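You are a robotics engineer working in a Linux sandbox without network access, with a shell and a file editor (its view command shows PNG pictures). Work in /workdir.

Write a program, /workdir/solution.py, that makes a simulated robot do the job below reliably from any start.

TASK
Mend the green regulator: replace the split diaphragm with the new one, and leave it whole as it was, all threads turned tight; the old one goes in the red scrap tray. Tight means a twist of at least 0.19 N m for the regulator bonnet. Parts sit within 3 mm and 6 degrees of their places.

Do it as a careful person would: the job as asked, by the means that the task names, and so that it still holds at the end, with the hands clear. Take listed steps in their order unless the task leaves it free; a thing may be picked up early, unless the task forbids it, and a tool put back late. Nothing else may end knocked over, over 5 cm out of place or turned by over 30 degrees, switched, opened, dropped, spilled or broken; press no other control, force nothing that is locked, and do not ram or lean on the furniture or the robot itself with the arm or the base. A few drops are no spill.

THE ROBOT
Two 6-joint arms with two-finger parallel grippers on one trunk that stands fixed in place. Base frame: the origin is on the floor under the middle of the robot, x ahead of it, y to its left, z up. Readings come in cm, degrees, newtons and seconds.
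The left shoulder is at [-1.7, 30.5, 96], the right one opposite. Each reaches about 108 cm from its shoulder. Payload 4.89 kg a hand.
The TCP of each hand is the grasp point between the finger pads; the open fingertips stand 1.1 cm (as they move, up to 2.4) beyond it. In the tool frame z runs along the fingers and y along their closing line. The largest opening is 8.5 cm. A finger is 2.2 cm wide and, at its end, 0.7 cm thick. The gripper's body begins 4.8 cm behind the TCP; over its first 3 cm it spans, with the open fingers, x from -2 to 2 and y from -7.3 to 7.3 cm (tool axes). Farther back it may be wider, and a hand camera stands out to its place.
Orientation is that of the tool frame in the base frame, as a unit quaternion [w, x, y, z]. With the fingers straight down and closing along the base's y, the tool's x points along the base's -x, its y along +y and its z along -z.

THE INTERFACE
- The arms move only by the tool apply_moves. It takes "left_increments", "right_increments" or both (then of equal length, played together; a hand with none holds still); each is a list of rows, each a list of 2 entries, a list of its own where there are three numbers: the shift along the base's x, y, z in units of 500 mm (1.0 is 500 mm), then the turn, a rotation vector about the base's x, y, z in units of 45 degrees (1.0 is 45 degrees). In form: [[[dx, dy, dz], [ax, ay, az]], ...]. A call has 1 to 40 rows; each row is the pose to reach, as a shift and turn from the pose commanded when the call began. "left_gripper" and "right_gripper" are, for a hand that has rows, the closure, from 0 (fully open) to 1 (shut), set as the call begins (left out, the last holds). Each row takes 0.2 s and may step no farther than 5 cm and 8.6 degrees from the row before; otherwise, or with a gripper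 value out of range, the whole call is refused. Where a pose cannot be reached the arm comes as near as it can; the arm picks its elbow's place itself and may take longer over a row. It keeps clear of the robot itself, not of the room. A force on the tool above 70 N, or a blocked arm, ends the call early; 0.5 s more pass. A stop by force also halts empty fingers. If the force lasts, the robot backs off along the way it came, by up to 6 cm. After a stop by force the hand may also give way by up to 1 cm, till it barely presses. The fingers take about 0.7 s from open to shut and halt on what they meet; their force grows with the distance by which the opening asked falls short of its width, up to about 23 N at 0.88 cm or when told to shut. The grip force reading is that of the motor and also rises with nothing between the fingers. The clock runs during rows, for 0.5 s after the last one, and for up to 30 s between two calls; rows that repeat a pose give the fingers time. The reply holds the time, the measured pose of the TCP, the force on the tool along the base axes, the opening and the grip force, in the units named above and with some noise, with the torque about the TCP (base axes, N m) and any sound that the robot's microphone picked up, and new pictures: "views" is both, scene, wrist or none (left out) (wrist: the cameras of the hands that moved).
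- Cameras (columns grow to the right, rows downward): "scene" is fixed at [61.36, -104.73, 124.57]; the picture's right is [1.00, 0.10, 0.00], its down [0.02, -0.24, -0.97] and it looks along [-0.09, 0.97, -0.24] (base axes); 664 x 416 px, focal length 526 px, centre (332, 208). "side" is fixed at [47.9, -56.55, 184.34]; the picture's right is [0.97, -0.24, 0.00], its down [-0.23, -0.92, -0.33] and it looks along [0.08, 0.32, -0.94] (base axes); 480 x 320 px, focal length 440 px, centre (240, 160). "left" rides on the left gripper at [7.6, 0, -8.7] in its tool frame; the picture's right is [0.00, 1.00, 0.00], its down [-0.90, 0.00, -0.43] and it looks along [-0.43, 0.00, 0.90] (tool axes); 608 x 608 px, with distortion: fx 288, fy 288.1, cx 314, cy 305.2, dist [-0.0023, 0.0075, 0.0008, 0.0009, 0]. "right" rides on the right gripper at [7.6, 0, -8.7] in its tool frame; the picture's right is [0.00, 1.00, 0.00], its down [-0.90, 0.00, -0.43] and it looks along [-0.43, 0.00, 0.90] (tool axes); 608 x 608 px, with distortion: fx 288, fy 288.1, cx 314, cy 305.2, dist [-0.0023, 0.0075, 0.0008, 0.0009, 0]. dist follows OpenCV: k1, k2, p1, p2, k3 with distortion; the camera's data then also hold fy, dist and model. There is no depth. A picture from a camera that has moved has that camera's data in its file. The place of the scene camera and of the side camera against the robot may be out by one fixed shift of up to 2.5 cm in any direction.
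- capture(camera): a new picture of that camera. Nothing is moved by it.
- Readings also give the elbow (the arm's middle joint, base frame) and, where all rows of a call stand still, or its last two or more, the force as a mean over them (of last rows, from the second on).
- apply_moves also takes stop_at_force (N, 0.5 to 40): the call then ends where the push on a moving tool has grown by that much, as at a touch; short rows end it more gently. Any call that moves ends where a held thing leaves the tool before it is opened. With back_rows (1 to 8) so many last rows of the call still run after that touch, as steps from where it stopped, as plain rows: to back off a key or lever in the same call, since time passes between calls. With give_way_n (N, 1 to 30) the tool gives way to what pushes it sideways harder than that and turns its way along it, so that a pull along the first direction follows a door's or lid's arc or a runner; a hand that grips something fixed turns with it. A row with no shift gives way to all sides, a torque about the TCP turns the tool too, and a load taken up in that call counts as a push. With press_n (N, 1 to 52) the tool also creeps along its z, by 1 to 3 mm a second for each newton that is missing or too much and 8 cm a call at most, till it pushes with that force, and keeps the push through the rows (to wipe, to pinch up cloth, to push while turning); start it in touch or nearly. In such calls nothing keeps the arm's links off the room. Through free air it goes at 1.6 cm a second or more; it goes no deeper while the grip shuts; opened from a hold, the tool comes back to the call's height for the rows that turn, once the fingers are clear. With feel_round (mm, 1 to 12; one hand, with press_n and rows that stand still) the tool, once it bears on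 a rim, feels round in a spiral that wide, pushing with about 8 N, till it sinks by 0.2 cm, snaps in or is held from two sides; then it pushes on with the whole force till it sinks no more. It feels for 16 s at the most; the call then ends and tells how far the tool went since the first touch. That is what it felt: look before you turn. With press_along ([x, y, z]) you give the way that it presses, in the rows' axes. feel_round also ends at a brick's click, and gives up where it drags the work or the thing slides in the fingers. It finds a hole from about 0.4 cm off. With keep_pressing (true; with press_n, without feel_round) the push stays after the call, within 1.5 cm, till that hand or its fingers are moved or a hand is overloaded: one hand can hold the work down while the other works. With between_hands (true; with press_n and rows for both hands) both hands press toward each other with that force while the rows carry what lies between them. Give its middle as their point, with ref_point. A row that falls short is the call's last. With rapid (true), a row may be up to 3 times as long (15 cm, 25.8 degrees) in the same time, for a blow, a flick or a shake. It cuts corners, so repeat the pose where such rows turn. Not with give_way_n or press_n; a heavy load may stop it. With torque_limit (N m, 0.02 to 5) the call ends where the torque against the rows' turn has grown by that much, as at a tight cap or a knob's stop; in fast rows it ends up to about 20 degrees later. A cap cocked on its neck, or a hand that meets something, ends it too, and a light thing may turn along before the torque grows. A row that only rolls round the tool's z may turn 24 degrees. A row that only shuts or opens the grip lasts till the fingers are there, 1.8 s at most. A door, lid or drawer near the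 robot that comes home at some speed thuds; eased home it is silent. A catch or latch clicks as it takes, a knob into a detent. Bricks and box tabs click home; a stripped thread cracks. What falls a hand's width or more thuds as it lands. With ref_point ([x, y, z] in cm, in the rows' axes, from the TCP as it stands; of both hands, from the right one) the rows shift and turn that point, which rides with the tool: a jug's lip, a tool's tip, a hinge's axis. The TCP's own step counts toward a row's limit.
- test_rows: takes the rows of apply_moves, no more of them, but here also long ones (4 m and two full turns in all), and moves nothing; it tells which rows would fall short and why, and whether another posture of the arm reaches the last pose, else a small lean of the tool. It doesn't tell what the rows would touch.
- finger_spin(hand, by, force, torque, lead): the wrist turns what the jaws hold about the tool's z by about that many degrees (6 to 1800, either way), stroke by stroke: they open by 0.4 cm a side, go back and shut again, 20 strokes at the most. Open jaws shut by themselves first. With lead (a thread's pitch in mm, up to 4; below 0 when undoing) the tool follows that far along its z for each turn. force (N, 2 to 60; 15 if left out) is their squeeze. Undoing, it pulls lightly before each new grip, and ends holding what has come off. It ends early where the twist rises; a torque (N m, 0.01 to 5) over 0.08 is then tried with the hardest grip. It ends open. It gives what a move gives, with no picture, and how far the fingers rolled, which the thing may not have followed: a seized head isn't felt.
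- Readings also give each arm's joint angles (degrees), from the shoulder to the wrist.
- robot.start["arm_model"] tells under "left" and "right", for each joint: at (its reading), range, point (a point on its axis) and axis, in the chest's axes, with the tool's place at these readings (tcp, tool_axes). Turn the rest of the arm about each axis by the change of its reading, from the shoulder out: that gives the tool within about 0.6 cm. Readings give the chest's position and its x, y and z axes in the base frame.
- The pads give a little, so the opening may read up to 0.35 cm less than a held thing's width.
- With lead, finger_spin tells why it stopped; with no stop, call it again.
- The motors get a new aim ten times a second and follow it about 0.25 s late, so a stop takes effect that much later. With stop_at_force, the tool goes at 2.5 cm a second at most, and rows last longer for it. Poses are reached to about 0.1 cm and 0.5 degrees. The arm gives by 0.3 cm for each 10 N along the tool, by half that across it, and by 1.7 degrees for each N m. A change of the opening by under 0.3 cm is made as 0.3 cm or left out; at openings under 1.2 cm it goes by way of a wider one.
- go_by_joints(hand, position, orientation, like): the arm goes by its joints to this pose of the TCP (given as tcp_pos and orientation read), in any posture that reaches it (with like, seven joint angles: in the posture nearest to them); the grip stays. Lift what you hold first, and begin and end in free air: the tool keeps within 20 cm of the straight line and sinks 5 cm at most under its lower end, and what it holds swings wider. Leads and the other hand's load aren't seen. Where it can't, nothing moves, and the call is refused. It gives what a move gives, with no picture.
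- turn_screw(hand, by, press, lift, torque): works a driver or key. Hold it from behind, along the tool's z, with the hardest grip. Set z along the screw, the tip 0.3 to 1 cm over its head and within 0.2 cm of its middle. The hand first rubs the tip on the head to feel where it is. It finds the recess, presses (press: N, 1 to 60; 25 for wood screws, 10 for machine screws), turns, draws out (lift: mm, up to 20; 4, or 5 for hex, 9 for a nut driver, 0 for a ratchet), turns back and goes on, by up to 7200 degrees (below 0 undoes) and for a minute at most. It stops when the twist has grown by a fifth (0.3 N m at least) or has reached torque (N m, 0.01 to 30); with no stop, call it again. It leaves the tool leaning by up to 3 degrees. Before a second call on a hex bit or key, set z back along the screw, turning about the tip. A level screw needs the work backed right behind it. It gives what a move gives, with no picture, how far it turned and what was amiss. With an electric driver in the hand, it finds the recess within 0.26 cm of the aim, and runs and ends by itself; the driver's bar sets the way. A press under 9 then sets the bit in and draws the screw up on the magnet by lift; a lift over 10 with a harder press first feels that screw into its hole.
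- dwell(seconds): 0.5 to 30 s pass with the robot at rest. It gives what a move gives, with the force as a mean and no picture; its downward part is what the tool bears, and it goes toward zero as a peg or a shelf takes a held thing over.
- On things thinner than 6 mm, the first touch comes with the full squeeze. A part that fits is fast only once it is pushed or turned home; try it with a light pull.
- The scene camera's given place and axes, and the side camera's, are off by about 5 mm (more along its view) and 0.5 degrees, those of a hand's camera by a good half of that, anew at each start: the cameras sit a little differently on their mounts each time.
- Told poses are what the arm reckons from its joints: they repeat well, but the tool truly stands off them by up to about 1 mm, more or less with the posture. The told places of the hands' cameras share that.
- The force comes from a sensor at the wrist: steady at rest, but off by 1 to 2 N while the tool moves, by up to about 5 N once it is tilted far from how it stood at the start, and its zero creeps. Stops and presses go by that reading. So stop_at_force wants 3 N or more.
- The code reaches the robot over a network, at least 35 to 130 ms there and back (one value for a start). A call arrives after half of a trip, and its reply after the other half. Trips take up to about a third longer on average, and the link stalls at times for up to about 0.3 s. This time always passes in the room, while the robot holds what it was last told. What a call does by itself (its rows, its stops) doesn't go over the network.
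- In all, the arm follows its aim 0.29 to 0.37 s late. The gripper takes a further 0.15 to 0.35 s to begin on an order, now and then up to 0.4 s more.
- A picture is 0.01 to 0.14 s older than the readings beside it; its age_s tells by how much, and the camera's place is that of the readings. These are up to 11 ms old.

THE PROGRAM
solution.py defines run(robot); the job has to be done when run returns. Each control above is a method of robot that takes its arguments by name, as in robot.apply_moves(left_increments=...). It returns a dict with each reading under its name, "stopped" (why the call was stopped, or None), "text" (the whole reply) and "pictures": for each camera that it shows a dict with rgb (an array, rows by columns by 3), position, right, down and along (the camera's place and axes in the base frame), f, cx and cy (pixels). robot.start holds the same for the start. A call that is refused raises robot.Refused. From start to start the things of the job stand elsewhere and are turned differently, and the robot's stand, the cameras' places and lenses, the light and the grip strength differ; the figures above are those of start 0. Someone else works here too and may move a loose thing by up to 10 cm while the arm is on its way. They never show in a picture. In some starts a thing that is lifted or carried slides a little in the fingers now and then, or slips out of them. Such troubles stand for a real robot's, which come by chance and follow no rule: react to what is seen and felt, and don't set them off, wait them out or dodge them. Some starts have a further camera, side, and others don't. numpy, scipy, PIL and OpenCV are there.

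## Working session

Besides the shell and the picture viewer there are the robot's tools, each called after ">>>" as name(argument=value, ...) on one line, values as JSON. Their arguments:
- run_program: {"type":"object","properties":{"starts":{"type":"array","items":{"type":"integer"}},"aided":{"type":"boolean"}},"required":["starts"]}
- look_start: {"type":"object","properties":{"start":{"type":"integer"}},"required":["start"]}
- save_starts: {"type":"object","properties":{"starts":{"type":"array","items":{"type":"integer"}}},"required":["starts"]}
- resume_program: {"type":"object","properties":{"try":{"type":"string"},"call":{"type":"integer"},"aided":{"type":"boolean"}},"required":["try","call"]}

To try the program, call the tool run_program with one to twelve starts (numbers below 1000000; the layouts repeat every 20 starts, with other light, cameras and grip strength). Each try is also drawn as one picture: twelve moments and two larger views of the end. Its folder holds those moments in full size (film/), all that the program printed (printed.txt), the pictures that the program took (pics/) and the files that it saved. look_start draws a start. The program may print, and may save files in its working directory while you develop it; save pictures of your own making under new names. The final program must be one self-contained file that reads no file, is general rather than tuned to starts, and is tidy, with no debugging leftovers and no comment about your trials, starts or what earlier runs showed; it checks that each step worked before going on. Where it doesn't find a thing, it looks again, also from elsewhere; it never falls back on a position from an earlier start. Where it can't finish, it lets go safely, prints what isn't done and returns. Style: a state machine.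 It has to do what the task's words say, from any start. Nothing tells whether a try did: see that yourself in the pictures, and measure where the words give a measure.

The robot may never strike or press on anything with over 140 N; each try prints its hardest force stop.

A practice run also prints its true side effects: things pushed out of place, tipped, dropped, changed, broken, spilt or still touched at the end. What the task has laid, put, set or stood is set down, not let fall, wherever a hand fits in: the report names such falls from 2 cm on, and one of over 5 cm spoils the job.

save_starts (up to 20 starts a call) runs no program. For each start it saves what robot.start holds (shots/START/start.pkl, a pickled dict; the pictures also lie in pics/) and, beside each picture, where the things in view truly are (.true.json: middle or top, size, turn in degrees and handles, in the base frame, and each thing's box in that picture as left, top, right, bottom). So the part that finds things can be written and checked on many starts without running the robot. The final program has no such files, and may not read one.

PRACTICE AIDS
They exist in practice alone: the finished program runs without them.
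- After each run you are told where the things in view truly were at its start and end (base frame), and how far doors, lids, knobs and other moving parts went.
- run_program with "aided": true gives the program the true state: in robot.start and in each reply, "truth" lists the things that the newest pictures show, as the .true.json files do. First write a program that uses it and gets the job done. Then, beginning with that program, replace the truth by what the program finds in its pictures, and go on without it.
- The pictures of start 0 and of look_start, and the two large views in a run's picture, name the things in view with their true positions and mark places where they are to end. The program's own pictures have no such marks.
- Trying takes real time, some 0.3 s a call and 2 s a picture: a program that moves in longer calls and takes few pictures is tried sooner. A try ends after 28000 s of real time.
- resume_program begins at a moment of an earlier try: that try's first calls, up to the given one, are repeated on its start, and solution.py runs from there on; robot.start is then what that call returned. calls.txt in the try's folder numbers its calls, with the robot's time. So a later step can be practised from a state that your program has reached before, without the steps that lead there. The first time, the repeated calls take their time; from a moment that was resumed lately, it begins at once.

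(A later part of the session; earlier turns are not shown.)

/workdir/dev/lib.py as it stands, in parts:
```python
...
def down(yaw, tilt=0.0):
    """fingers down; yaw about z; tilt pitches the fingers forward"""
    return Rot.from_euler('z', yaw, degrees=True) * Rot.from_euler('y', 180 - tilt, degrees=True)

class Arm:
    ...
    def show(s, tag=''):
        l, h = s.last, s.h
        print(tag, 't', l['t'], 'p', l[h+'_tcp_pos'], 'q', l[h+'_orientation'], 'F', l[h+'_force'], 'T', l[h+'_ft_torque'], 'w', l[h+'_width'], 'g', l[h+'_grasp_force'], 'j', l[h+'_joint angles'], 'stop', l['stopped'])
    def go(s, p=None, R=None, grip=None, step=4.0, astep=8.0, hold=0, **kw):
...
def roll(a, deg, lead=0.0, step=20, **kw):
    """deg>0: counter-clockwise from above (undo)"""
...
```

View /workdir/dev/a.png

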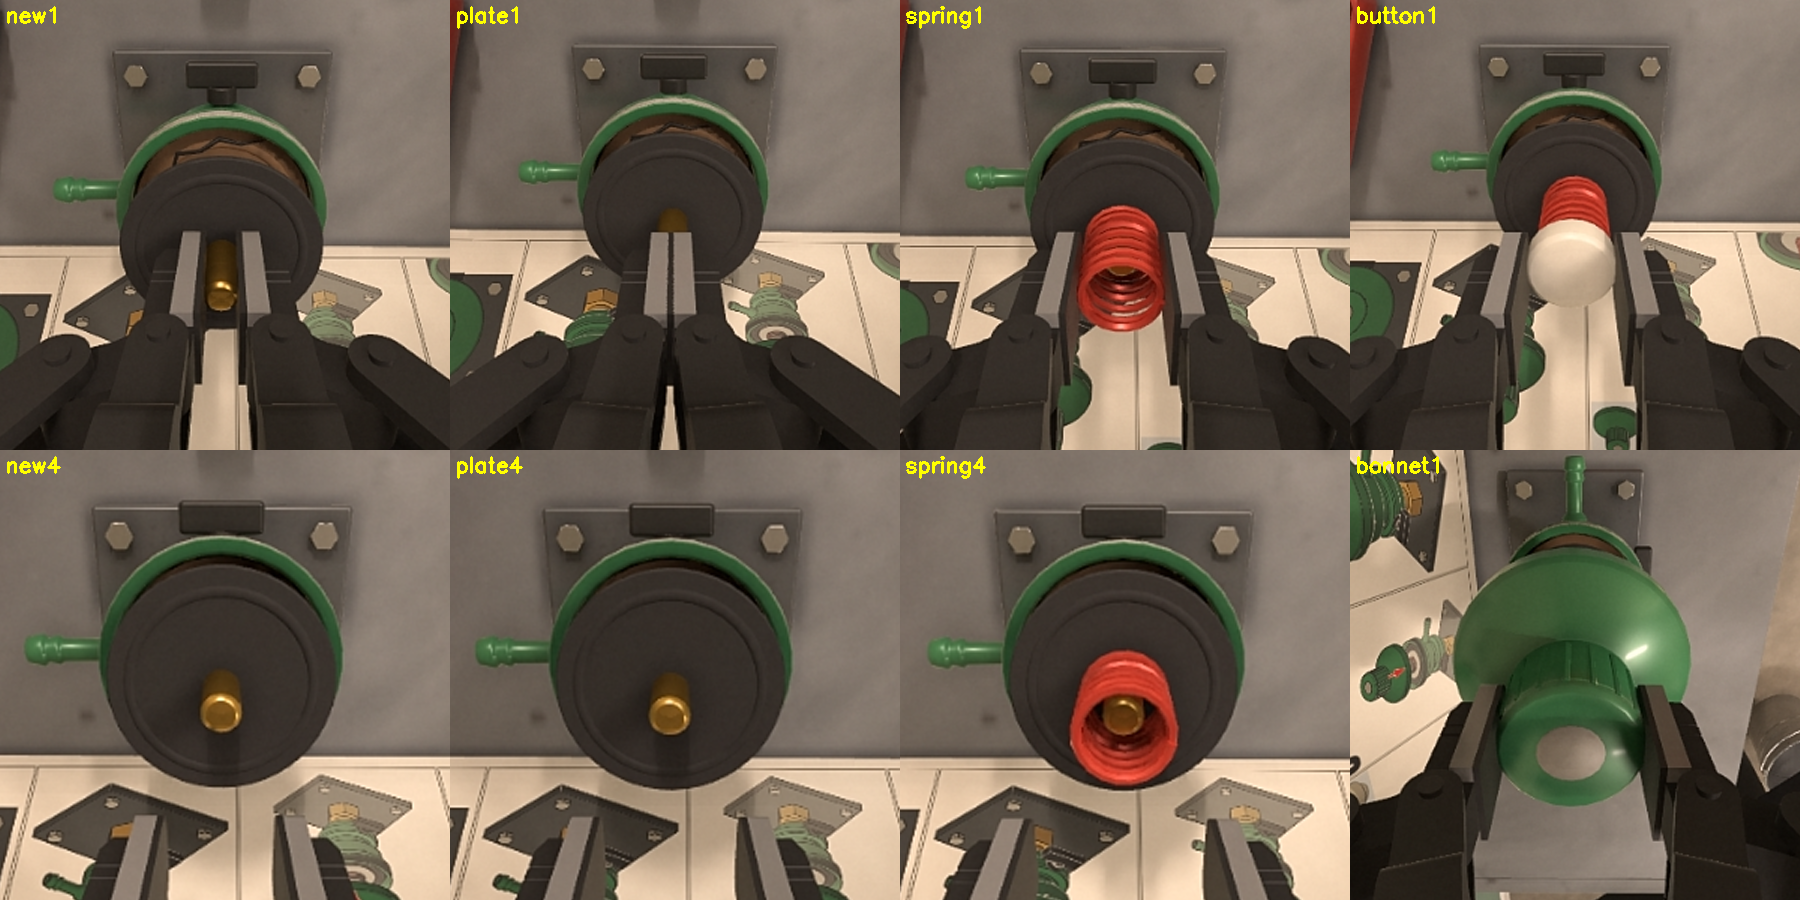

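```bash
cd /workdir/runs; diff <(head -184 006_start0/calls.txt) <(head -184 007_start0/calls.txt) | head -40; ls 007_start0/film 007_start0/pics | head -60; sed -n 140,160p 006_start0/calls.txt
```

```text
137,184c137,184
< 137 232.1 s apply_moves
< 138 233.7 s apply_moves
< 139 233.7 s capture
< 140 235.1 s apply_moves
< 141 236.6 s apply_moves
< 142 236.6 s capture
< 143 236.7 s capture
< 144 238.3 s apply_moves
< 145 240.7 s apply_moves
< 146 240.7 s capture
< 147 243.1 s apply_moves
< 148 244.8 s apply_moves
< 149 245.9 s apply_moves
< 150 246.0 s capture
< 151 247.6 s apply_moves
< 152 249.3 s apply_moves
< 153 249.3 s capture
< 154 251.6 s apply_moves
< 155 253.7 s apply_moves
< 156 255.3 s apply_moves
< 157 255.3 s capture
< 158 256.9 s apply_moves
< 159 258.4 s apply_moves
< 160 258.5 s capture
< 161 258.6 s capture
< 162 260.2 s apply_moves
< 163 262.5 s apply_moves
< 164 262.5 s capture
< 165 265.1 s apply_moves
< 166 266.8 s apply_moves
< 167 267.9 s apply_moves
< 168 268.0 s capture
< 169 269.8 s apply_moves
< 170 271.5 s apply_moves
< 171 271.6 s capture
< 172 273.7 s apply_moves
< 173 275.9 s apply_moves
< 174 277.4 s apply_moves
< 175 277.4 s capture
007_start0/film:
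00_195s.png
01_219s.png
02_232s.png
03_259s.png
04_275s.png
05_305s.png
06_317s.png
07_346s.png
08_366s.png
09_398s.png
10_407s.png
11_423s.png

007_start0/pics:
221_right.json
221_right.png
230_right.json
230_right.png
245_right.json
245_right.png
246_scene.json
246_scene.png
254_right.json
254_right.png
269_right.json
269_right.png
270_scene.json
270_scene.png
278_right.json
278_right.png
293_right.json
293_right.png
294_scene.json
294_scene.png
302_right.json
302_right.png
317_right.json
317_right.png
318_scene.json
318_scene.png
325_right.json
325_right.png
328_scene.json
328_scene.png
140 235.1 s apply_moves
141 236.6 s apply_moves
142 236.6 s capture
143 236.7 s capture
144 238.3 s apply_moves
145 240.7 s apply_moves
146 240.7 s capture
147 243.1 s apply_moves
148 244.8 s apply_moves
149 245.9 s apply_moves
150 246.0 s capture
151 247.6 s apply_moves
152 249.3 s apply_moves
153 249.3 s capture
154 251.6 s apply_moves
155 253.7 s apply_moves
156 255.3 s apply_moves
157 255.3 s capture
158 256.9 s apply_moves
159 258.4 s apply_moves
160 258.5 s capture
```

View /workdir/runs/007_start0/film.png

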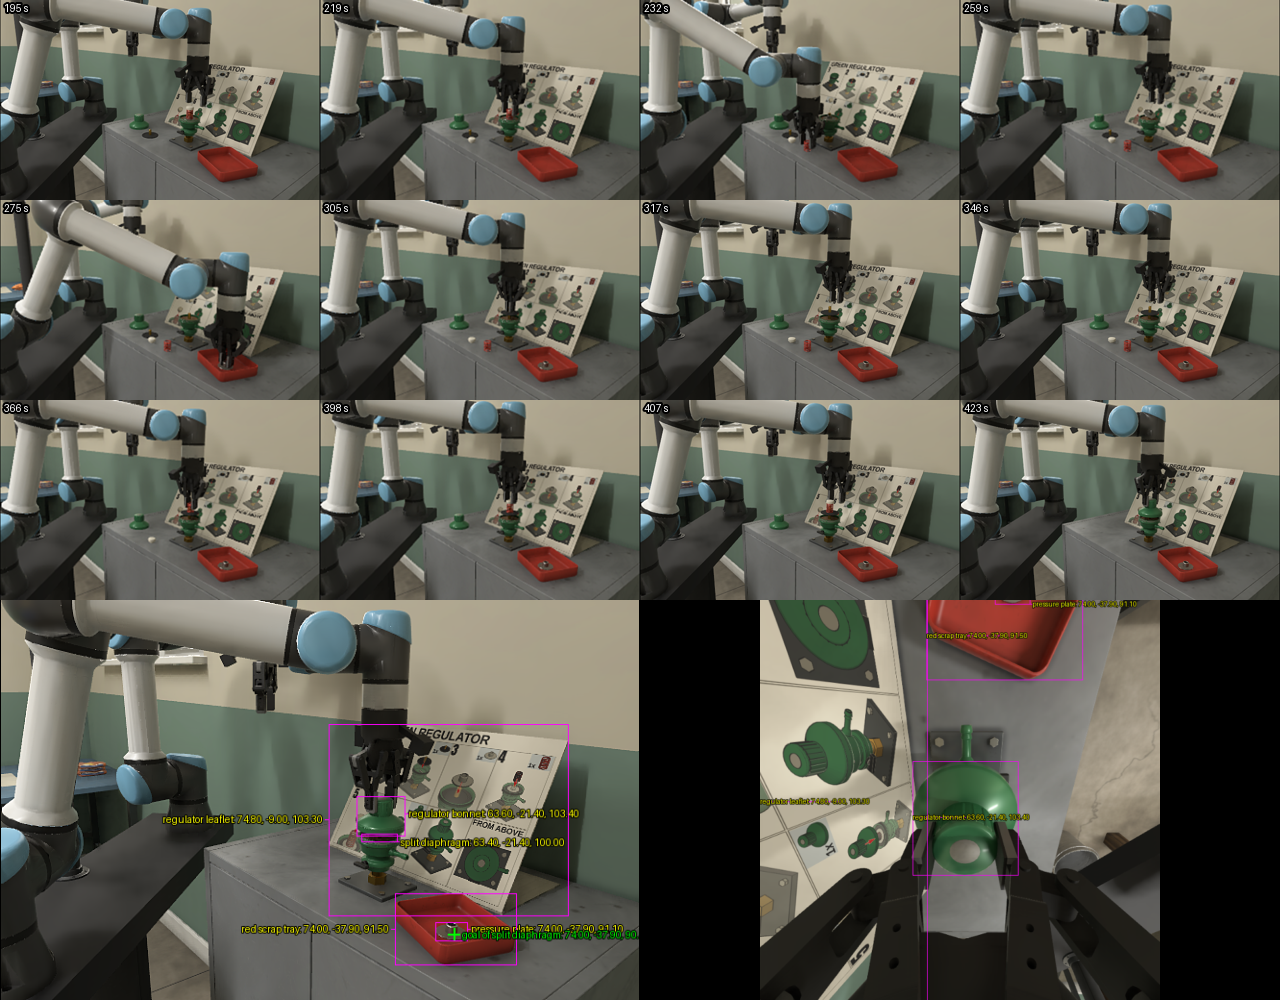

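```bash
cd /workdir; sed -n 134,160p runs/007_start0/calls.txt | tr '\n' ';'; echo; sed -n 82,96p runs/005_start0/calls.txt; cat dev/lib.py > solution.py; cat >> solution.py <<'E'

def tb(robot):
    for t in robot.capture(camera='scene').get('truth') or []:
        if 'bonnet' in t['name']: print('     ', t['centre'], t['yaw'], t['tilt'], t['foot_top_z'])
def run(robot):
    a = Arm(robot, 'right'); a.show('start')
    b = np.array([63.5, -21.4, 0])
    a.go(b + 105.6 * Z, down(45 + 90), step=1); a.show('over')
    a.go(b + 104.3 * Z, stop_at_force=4, step=0.1); a.show('down'); tb(robot)
    for i in range(9):
        for k in range(2):
            roll(a, -90, 0.15, step=8, press_n=5, torque_limit=0.15); a.show('  turn'); print(a.last['text'].split('chest axes')[1][50:])
            if a.last['stopped']: break
        if a.last['stopped']: break
        p = a.p.copy()
        a.go(p + 0.3 * Z, hold=2); a.show('pull'); a.go(p)
        a.go(grip=0.35, hold=4); tb(robot)
        a.go(R=down(45 + 45)); a.go(R=down(45 + 90))
        a.go(grip=1.0, hold=5); a.show('grip')
    tb(robot)
    for k in range(14):
        roll(a, -3, 0.15); a.show('  r')
    tb(robot)
    a.go(grip=0.35, hold=4); a.go(a.p + 8 * Z); tb(robot)
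E
```

```text
134 227.6 s apply_moves;135 227.7 s capture;136 230.0 s apply_moves;137 232.3 s apply_moves;138 233.8 s apply_moves;139 233.9 s capture;140 235.2 s apply_moves;141 236.8 s apply_moves;142 236.8 s capture;143 236.9 s capture;144 238.5 s apply_moves;145 240.9 s apply_moves;146 240.9 s capture;147 243.3 s apply_moves;148 245.0 s apply_moves;149 246.3 s apply_moves;150 246.4 s capture;151 247.9 s apply_moves;152 249.7 s apply_moves;153 249.7 s capture;154 252.4 s apply_moves;155 254.7 s apply_moves;156 256.2 s apply_moves;157 256.3 s capture;158 257.9 s apply_moves;159 259.4 s apply_moves;160 259.4 s capture;
82 175.0 s apply_moves
83 175.0 s capture
84 175.1 s capture
85 175.2 s capture
86 177.3 s apply_moves
87 177.4 s capture
88 179.1 s apply_moves
89 179.2 s capture
90 179.3 s capture
91 179.4 s capture
92 182.5 s apply_moves
93 182.6 s capture
94 184.1 s apply_moves
95 186.0 s apply_moves
96 188.2 s apply_moves
```

>>> resume_program(try="runs/005_start0", call=88, aided=true)

```text
start 0: the program ran to its end; ended at 305 s after 69 calls; force stops 0; side effects: none; picture: runs/008_start0/film.png
truly, at the start (base frame, cm): new diaphragm middle [48.9, -16.0, 91.2], turned -149.0 degrees; regulator bonnet middle [63.5, -21.4, 101.5], turned -45.0 degrees; red scrap tray top [74.0, -37.9, 90.4], turned -66.0 degrees; regulator leaflet middle [74.8, -9.0, 103.3], turned -45.0 degrees
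truly, at the end (base frame, cm): new diaphragm middle [48.9, -16.0, 91.2], turned -149.0 degrees; regulator bonnet middle [63.5, -21.4, 101.5], turned 119.0 degrees; red scrap tray top [74.0, -37.9, 90.4], turned -66.0 degrees; regulator leaflet middle [74.8, -9.0, 103.3], turned -45.0 degrees; red scrap tray middle [74.0, -37.9, 91.5], turned -66.0 degrees
0.4, 0.1] T [0.01, 0.04, 0.26] w 3.92 g 22.9 j [7.0, 15.7, 0.0, 87.6, 103.1, 89.8, 42.0] stop None
  r t 289.9 p [63.46, -21.34, 103.61] q [-0.003, 0.326, 0.946, 0.001] F [1.0, -0.6, 0.1] T [0.06, 0.12, 0.3] w 3.92 g 22.5 j [7.0, 15.7, 0.0, 87.7, 103.1, 89.8, 45.0] stop None
  r t 290.9 p [63.46, -21.33, 103.61] q [-0.003, 0.351, 0.936, 0.001] F [0.8, -0.8, -0.2] T [0.09, 0.1, 0.35] w 3.92 g 22.5 j [7.0, 15.7, 0.0, 87.7, 103.1, 89.8, 48.1] stop None
  r t 291.8 p [63.46, -21.33, 103.61] q [-0.003, 0.375, 0.927, 0.001] F [0.8, -0.6, 0.1] T [0.05, 0.1, 0.34] w 3.92 g 22.1 j [7.0, 15.7, 0.0, 87.7, 103.1, 89.7, 51.0] stop None
  r t 292.7 p [63.46, -21.33, 103.61] q [-0.003, 0.399, 0.917, 0.001] F [0.3, -0.6, -0.1] T [0.08, 0.0, 0.33] w 3.92 g 22.9 j [7.0, 15.7, 0.0, 87.7, 103.1, 89.7, 54.0] stop None
  r t 293.6 p [63.46, -21.32, 103.61] q [-0.003, 0.419, 0.908, 0.001] F [0.5, -0.3, -0.1] T [0.03, 0.06, 0.48] w 3.92 g 22.6 j [7.0, 15.7, 0.0, 87.7, 103.2, 89.7, 56.6] stop None
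  r t 294.5 p [63.46, -21.31, 103.61] q [-0.003, 0.444, 0.896, 0.002] F [0.4, -0.3, -0.3] T [0.04, 0.05, 0.47] w 3.96 g 22.9 j [7.0, 15.7, 0.0, 87.7, 103.2, 89.7, 59.7] stop None
  r t 295.5 p [63.46, -21.32, 103.6] q [-0.002, 0.469, 0.883, 0.001] F [0.7, -0.9, 0.1] T [0.05, 0.04, 0.3] w 3.96 g 22.7 j [7.0, 15.7, 0.0, 87.7, 103.2, 89.7, 62.9] stop None
  r t 296.4 p [63.46, -21.31, 103.6] q [-0.002, 0.493, 0.87, 0.001] F [0.8, -0.2, 0.1] T [0.02, 0.09, 0.28] w 4.0 g 22.6 j [7.0, 15.7, 0.0, 87.8, 103.3, 89.7, 66.1] stop None
  r t 297.3 p [63.46, -21.31, 103.6] q [-0.003, 0.517, 0.856, 0.002] F [0.7, -0.4, -0.4] T [0.04, 0.08, 0.22] w 4.0 g 23.0 j [7.0, 15.7, 0.0, 87.8, 103.3, 89.7, 69.3] stop None
  r t 298.2 p [63.47, -21.3, 103.6] q [-0.002, 0.539, 0.842, 0.002] F [0.3, -0.7, 0.3] T [0.08, 0.01, 0.18] w 4.0 g 23.1 j [7.0, 15.7, 0.0, 87.8, 103.3, 89.7, 72.2] stop None
  r t 299.2 p [63.47, -21.3, 103.6] q [-0.002, 0.561, 0.828, 0.001] F [0.8, -0.2, 0.0] T [0.03, 0.07, 0.13] w 3.96 g 23.2 j [7.0, 15.7, 0.0, 87.8, 103.4, 89.7, 75.2] stop None
  r t 300.1 p [63.47, -21.29, 103.61] q [-0.003, 0.581, 0.814, 0.002] F [0.9, 2.5, 0.2] T [0.08, 0.09, 0.23] w 3.92 g 22.5 j [7.0, 15.7, 0.0, 87.8, 103.3, 89.6, 78.0] stop None
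  r t 301.0 p [63.48, -21.31, 103.61] q [-0.003, 0.603, 0.798, 0.002] F [0.3, -0.5, -0.3] T [0.05, 0.04, 0.29] w 3.96 g 22.9 j [7.0, 15.6, 0.0, 87.8, 103.4, 89.6, 81.2] stop None
      [63.5, -21.4, 101.5] 119.0 0 [98.9, 104.1]
      [63.5, -21.4, 101.5] 119.0 0 [98.9, 104.1]
```

```bash
cd /workdir/runs/008_start0; cut -c1-330 printed.txt | sed 's/ j \[.*\]//' | grep -v '^$'
```

```text
start t 179.1 p [63.49, -21.37, 112.46] q [0.0, 0.923, -0.385, 0.001] F [-0.2, -0.1, -1.1] T [0.0, -0.03, 0.0] w 3.96 g 22.8 stop None
over t 181.4 p [63.5, -21.39, 105.53] q [0.0, 0.924, -0.383, 0.001] F [0.5, -0.3, -0.4] T [0.04, 0.08, 0.01] w 3.96 g 23.0 stop None
down t 183.8 p [63.46, -21.36, 104.82] q [0.001, 0.925, -0.381, 0.0] F [-2.0, 0.7, -0.4] T [-0.05, 0.08, 0.02] w 3.96 g 23.1 stop stopped in row 9 (right hand): the force on the tool changed by as much as was asked; the commanded pose now lies on the row's line, as far along as the t
      [63.5, -21.4, 102.0] 119.0 0 [99.3, 104.6]
  turn t 187.0 p [63.49, -21.36, 104.78] q [-0.001, -0.384, 0.923, 0.0] F [-0.7, -0.6, 4.8] T [0.04, 0.08, 0.06] w 3.96 g 22.8 stop None
0.0, 1.0]]
  turn t 190.1 p [63.49, -21.38, 104.74] q [-0.001, 0.382, 0.924, 0.0] F [-0.5, -0.3, 4.8] T [-0.02, 0.08, 0.04] w 3.96 g 22.8 stop None
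0.0, 1.0]]
pull t 191.5 p [63.49, -21.38, 104.74] q [-0.001, 0.382, 0.924, 0.0] F [0.0, -0.2, -2.6] T [0.02, 0.0, -0.04] w 3.96 g 22.7 stop None
      [63.5, -21.4, 101.9] -61.0 0 [99.3, 104.5]
grip t 203.2 p [63.5, -21.39, 104.6] q [0.003, 0.924, -0.382, -0.001] F [0.0, -0.2, 0.1] T [0.02, 0.0, -0.01] w 3.96 g 22.8 stop None
  turn t 206.3 p [63.46, -21.4, 104.56] q [-0.001, -0.383, 0.924, 0.002] F [-3.9, -0.8, 4.5] T [-0.01, 0.03, 0.06] w 3.96 g 22.8 stop None
0.0, 1.0]]
  turn t 209.4 p [63.46, -21.36, 104.52] q [0.001, 0.383, 0.924, 0.002] F [-3.1, -0.9, 4.5] T [0.01, 0.0, 0.06] w 3.96 g 22.7 stop None
0.0, 1.0]]
pull t 210.7 p [63.46, -21.36, 104.52] q [0.001, 0.383, 0.924, 0.002] F [-2.6, -0.9, 0.2] T [0.02, -0.06, 0.06] w 3.96 g 22.5 stop None
      [63.5, -21.4, 101.8] 119.0 0 [99.2, 104.4]
grip t 223.0 p [63.53, -21.42, 104.3] q [0.003, 0.924, -0.383, 0.001] F [1.2, -0.1, 0.2] T [-0.04, 0.22, 0.01] w 3.96 g 22.8 stop None
  turn t 226.2 p [63.46, -21.44, 104.26] q [-0.001, -0.385, 0.923, 0.0] F [-3.5, -1.1, 4.7] T [0.02, 0.09, 0.05] w 3.96 g 23.5 stop None
0.0, 1.0]]
  turn t 229.3 p [63.46, -21.33, 104.2] q [0.0, 0.381, 0.925, 0.001] F [-3.4, 2.0, 5.0] T [-0.06, -0.01, 0.05] w 3.96 g 22.7 stop None
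02, 0.0001, 1.0]]
pull t 230.6 p [63.46, -21.33, 104.2] q [0.0, 0.382, 0.924, 0.001] F [-2.6, 2.0, 0.3] T [-0.03, -0.04, 0.04] w 3.96 g 23.0 stop None
      [63.5, -21.4, 101.7] -61.0 0 [99.1, 104.3]
grip t 242.7 p [63.54, -21.41, 104.05] q [-0.001, 0.923, -0.386, 0.0] F [0.2, -0.3, 0.5] T [0.02, 0.01, 0.0] w 3.96 g 23.3 stop None
  turn t 245.8 p [63.44, -21.42, 103.99] q [0.001, -0.383, 0.924, 0.0] F [-4.1, -1.2, 6.7] T [0.04, 0.08, 0.04] w 3.96 g 22.5 stop None
0.0, 1.0]]
  turn t 249.0 p [63.44, -21.34, 103.96] q [0.001, 0.383, 0.924, -0.001] F [-3.2, 1.6, 4.6] T [0.06, 0.09, 0.03] w 3.96 g 23.2 stop None
02, 0.0001, 1.0]]
pull t 250.3 p [63.44, -21.34, 103.96] q [0.001, 0.384, 0.924, -0.001] F [-2.7, 1.8, 0.2] T [0.04, 0.04, 0.04] w 3.96 g 22.3 stop None
      [63.5, -21.4, 101.7] 119.0 0 [99.1, 104.3]
grip t 262.2 p [63.55, -21.41, 103.73] q [0.0, 0.922, -0.387, 0.0] F [0.5, -0.3, -0.2] T [0.04, 0.05, 0.02] w 3.92 g 22.6 stop None
  turn t 265.3 p [63.45, -21.44, 103.69] q [0.0, -0.382, 0.924, 0.0] F [-3.7, -1.4, 7.0] T [0.06, 0.14, 0.05] w 3.92 g 22.7 stop None
0.0, 1.0]]
  turn t 268.4 p [63.42, -21.32, 103.66] q [0.0, 0.384, 0.924, 0.0] F [-3.0, 1.9, 4.8] T [0.01, 0.12, 0.05] w 3.92 g 22.8 stop None
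02, 0.0001, 1.0]]
pull t 269.8 p [63.42, -21.32, 103.66] q [0.0, 0.384, 0.924, 0.0] F [-2.6, 1.9, 0.2] T [0.01, 0.02, 0.05] w 3.92 g 22.0 stop None
      [63.5, -21.4, 101.6] -60.0 0 [99.0, 104.2]
grip t 281.9 p [63.53, -21.42, 103.67] q [0.0, 0.924, -0.384, 0.003] F [0.0, -0.3, 4.3] T [-0.01, 0.14, -0.01] w 3.92 g 22.6 stop None
  turn t 285.0 p [63.44, -21.41, 103.61] q [-0.002, -0.384, 0.923, -0.002] F [-3.6, -1.2, 5.1] T [0.09, 0.06, 0.04] w 3.92 g 22.6 stop None
0.0, 1.0]]
  turn t 288.0 p [63.45, -21.34, 103.61] q [-0.003, 0.29, 0.957, 0.001] F [0.4, -0.6, 0.7] T [0.11, 0.06, -0.24] w 3.92 g 22.3 stop stopped in row 12 (right hand): the torque grew by the amount asked; the commanded pose is now the measured one
0]]
stopped in row 12 (right hand): the torque grew by the amount asked; the commanded pose is now the measured one
      [63.5, -21.4, 101.5] 132.0 0 [98.9, 104.1]
  r t 289.0 p [63.46, -21.34, 103.61] q [-0.003, 0.301, 0.954, 0.001] F [0.4, -0.4, 0.1] T [0.01, 0.04, 0.26] w 3.92 g 22.9 stop None
  r t 289.9 p [63.46, -21.34, 103.61] q [-0.003, 0.326, 0.946, 0.001] F [1.0, -0.6, 0.1] T [0.06, 0.12, 0.3] w 3.92 g 22.5 stop None
  r t 290.9 p [63.46, -21.33, 103.61] q [-0.003, 0.351, 0.936, 0.001] F [0.8, -0.8, -0.2] T [0.09, 0.1, 0.35] w 3.92 g 22.5 stop None
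  r t 291.8 p [63.46, -21.33, 103.61] q [-0.003, 0.375, 0.927, 0.001] F [0.8, -0.6, 0.1] T [0.05, 0.1, 0.34] w 3.92 g 22.1 stop None
  r t 292.7 p [63.46, -21.33, 103.61] q [-0.003, 0.399, 0.917, 0.001] F [0.3, -0.6, -0.1] T [0.08, 0.0, 0.33] w 3.92 g 22.9 stop None
  r t 293.6 p [63.46, -21.32, 103.61] q [-0.003, 0.419, 0.908, 0.001] F [0.5, -0.3, -0.1] T [0.03, 0.06, 0.48] w 3.92 g 22.6 stop None
  r t 294.5 p [63.46, -21.31, 103.61] q [-0.003, 0.444, 0.896, 0.002] F [0.4, -0.3, -0.3] T [0.04, 0.05, 0.47] w 3.96 g 22.9 stop None
  r t 295.5 p [63.46, -21.32, 103.6] q [-0.002, 0.469, 0.883, 0.001] F [0.7, -0.9, 0.1] T [0.05, 0.04, 0.3] w 3.96 g 22.7 stop None
  r t 296.4 p [63.46, -21.31, 103.6] q [-0.002, 0.493, 0.87, 0.001] F [0.8, -0.2, 0.1] T [0.02, 0.09, 0.28] w 4.0 g 22.6 stop None
  r t 297.3 p [63.46, -21.31, 103.6] q [-0.003, 0.517, 0.856, 0.002] F [0.7, -0.4, -0.4] T [0.04, 0.08, 0.22] w 4.0 g 23.0 stop None
  r t 298.2 p [63.47, -21.3, 103.6] q [-0.002, 0.539, 0.842, 0.002] F [0.3, -0.7, 0.3] T [0.08, 0.01, 0.18] w 4.0 g 23.1 stop None
  r t 299.2 p [63.47, -21.3, 103.6] q [-0.002, 0.561, 0.828, 0.001] F [0.8, -0.2, 0.0] T [0.03, 0.07, 0.13] w 3.96 g 23.2 stop None
  r t 300.1 p [63.47, -21.29, 103.61] q [-0.003, 0.581, 0.814, 0.002] F [0.9, 2.5, 0.2] T [0.08, 0.09, 0.23] w 3.92 g 22.5 stop None
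  r t 301.0 p [63.48, -21.31, 103.61] q [-0.003, 0.603, 0.798, 0.002] F [0.3, -0.5, -0.3] T [0.05, 0.04, 0.29] w 3.96 g 22.9 stop None
      [63.5, -21.4, 101.5] 119.0 0 [98.9, 104.1]
      [63.5, -21.4, 101.5] 119.0 0 [98.9, 104.1]
```

```bash
cd /workdir; cat > dev/rect.py <<'E'
import pickle,numpy as np,cv2,json,glob
V = np.array([1, 1, 0]) / 2**.5; U = np.array([1, -1, 0]) / 2**.5; Z = np.array([0, 0, 1.])
def proj(p,X):
    d=X-p['position']; x=d@p['right'];y=d@p['down'];z=np.maximum(d@p['along'],1e-3)
    x=x/z;y=y/z
    return p['f']*x+p['cx'],p.get('fy',p['f'])*y+p['cy']
ims=[]
for i in range(20):
    s=pickle.load(open(f'shots/{i}/start.pkl','rb'))
    T={}
    for f in glob.glob(f'shots/{i}/pics/*.true.json'):
        for t in json.load(open(f))['things']:
            if t['name'] not in T or 'top' in t: T[t['name']]=t
    b=np.array(T['regulator bonnet']['centre']); b[2]=90
    uv=lambda t:np.round([(np.array(t.get('centre',t.get('top')))-b)@U,(np.array(t.get('centre',t.get('top')))-b)@V],1)
    print(i,b[:2],'dia',uv(T['new diaphragm']),'tray',uv(T['red scrap tray']),T['red scrap tray']['yaw'],'leaf',(uv(T['regulator leaflet']),T['regulator leaflet']['yaw']) if 'regulator leaflet' in T else None)
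    uu,vv=np.meshgrid(np.arange(-48,48,.2),np.arange(36,-24,-.2))
    X=b+uu[...,None]*U+vv[...,None]*V
    p=s['pictures']['side']; x,y=proj(p,X)
    im=cv2.remap(p['rgb'][:,:,::-1],x.astype('f'),y.astype('f'),cv2.INTER_LINEAR)
    for k in range(-40,41,10): cv2.line(im,(240+5*k,0),(240+5*k,300),(255,255,0) if k else (0,0,255),1)
    for k in range(-20,31,10): cv2.line(im,(0,180-5*k),(480,180-5*k),(255,255,0) if k else (0,0,255),1)
    cv2.putText(im,str(i),(5,25),0,0.8,(0,255,255),2); ims.append(im)
cv2.imwrite('dev/a.png',np.vstack([np.hstack(ims[r*4:r*4+4]) for r in range(5)]))
E
python3 dev/rect.py
```

```text
0 [ 63.5 -21.4] dia [-14.1  -6.5] tray [19.1 -4.2] -66.0 leaf (array([-0.8, 16.8]), -45.0)
1 [74.1 31.7] dia [-11.2  -2.4] tray [25.  -1.4] -30.0 leaf None
2 [ 67.  -17.8] dia [-26.4  -4. ] tray [27.  -5.2] -50.0 leaf None
3 [ 67.  -17.8] dia [-12.8  -2.5] tray [22.8 -4.3] -49.0 leaf None
4 [ 67.  -24.9] dia [-9.3 -7. ] tray [14.8 -6.4] -50.0 leaf None
5 [74.1 31.7] dia [12.4 -5.4] tray [25.8 -2.6] -36.0 leaf None
6 [ 63.5 -21.4] dia [-16.8  -1.1] tray [23.1  1.1] -41.0 leaf (array([-8.3, 18. ]), -44.0)
7 [ 67.  -24.9] dia [-10.1  -6.6] tray [25.8 -3.3] -20.0 leaf None
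8 [ 67.  -10.8] dia [-26.7  -3.7] tray [26.5  6.9] -25.0 leaf None
9 [ 70.6 -28.4] dia [-13.4  -7. ] tray [13.9 -5.9] -56.0 leaf None
10 [ 63.5 -14.3] dia [-21.1   2.4] tray [24.5 -2.4] -38.0 leaf None
11 [ 67.  -24.9] dia [-6.8 -8.3] tray [26.4 -5.9] -47.0 leaf None
12 [ 67.  -17.8] dia [-20.9  -8.1] tray [23.  -1.2] -42.0 leaf None
13 [ 67.  -17.8] dia [-10.4   0.1] tray [14.6 -5.9] -47.0 leaf (array([ 0. , 18.7]), -45.0)
14 [ 67.  -24.9] dia [-22.3  -2.5] tray [15.8 -6. ] -54.0 leaf None
15 [ 67.  -17.8] dia [-14.   -4.9] tray [15.1 -0.8] -50.0 leaf None
16 [ 67.  -17.8] dia [-15.1  -1.1] tray [25.6 -1.1] -19.0 leaf None
17 [ 63.5 -14.3] dia [-12.8  -0.6] tray [18.7 -5. ] -41.0 leaf None
18 [81.2 24.6] dia [-11.2  -7.4] tray [16.2 -6. ] -51.0 leaf None
19 [ 67.  -17.8] dia [-18.3  -2.2] tray [25.9 -5.7] -46.0 leaf (array([ 1.4, 16.1]), -47.0)
```

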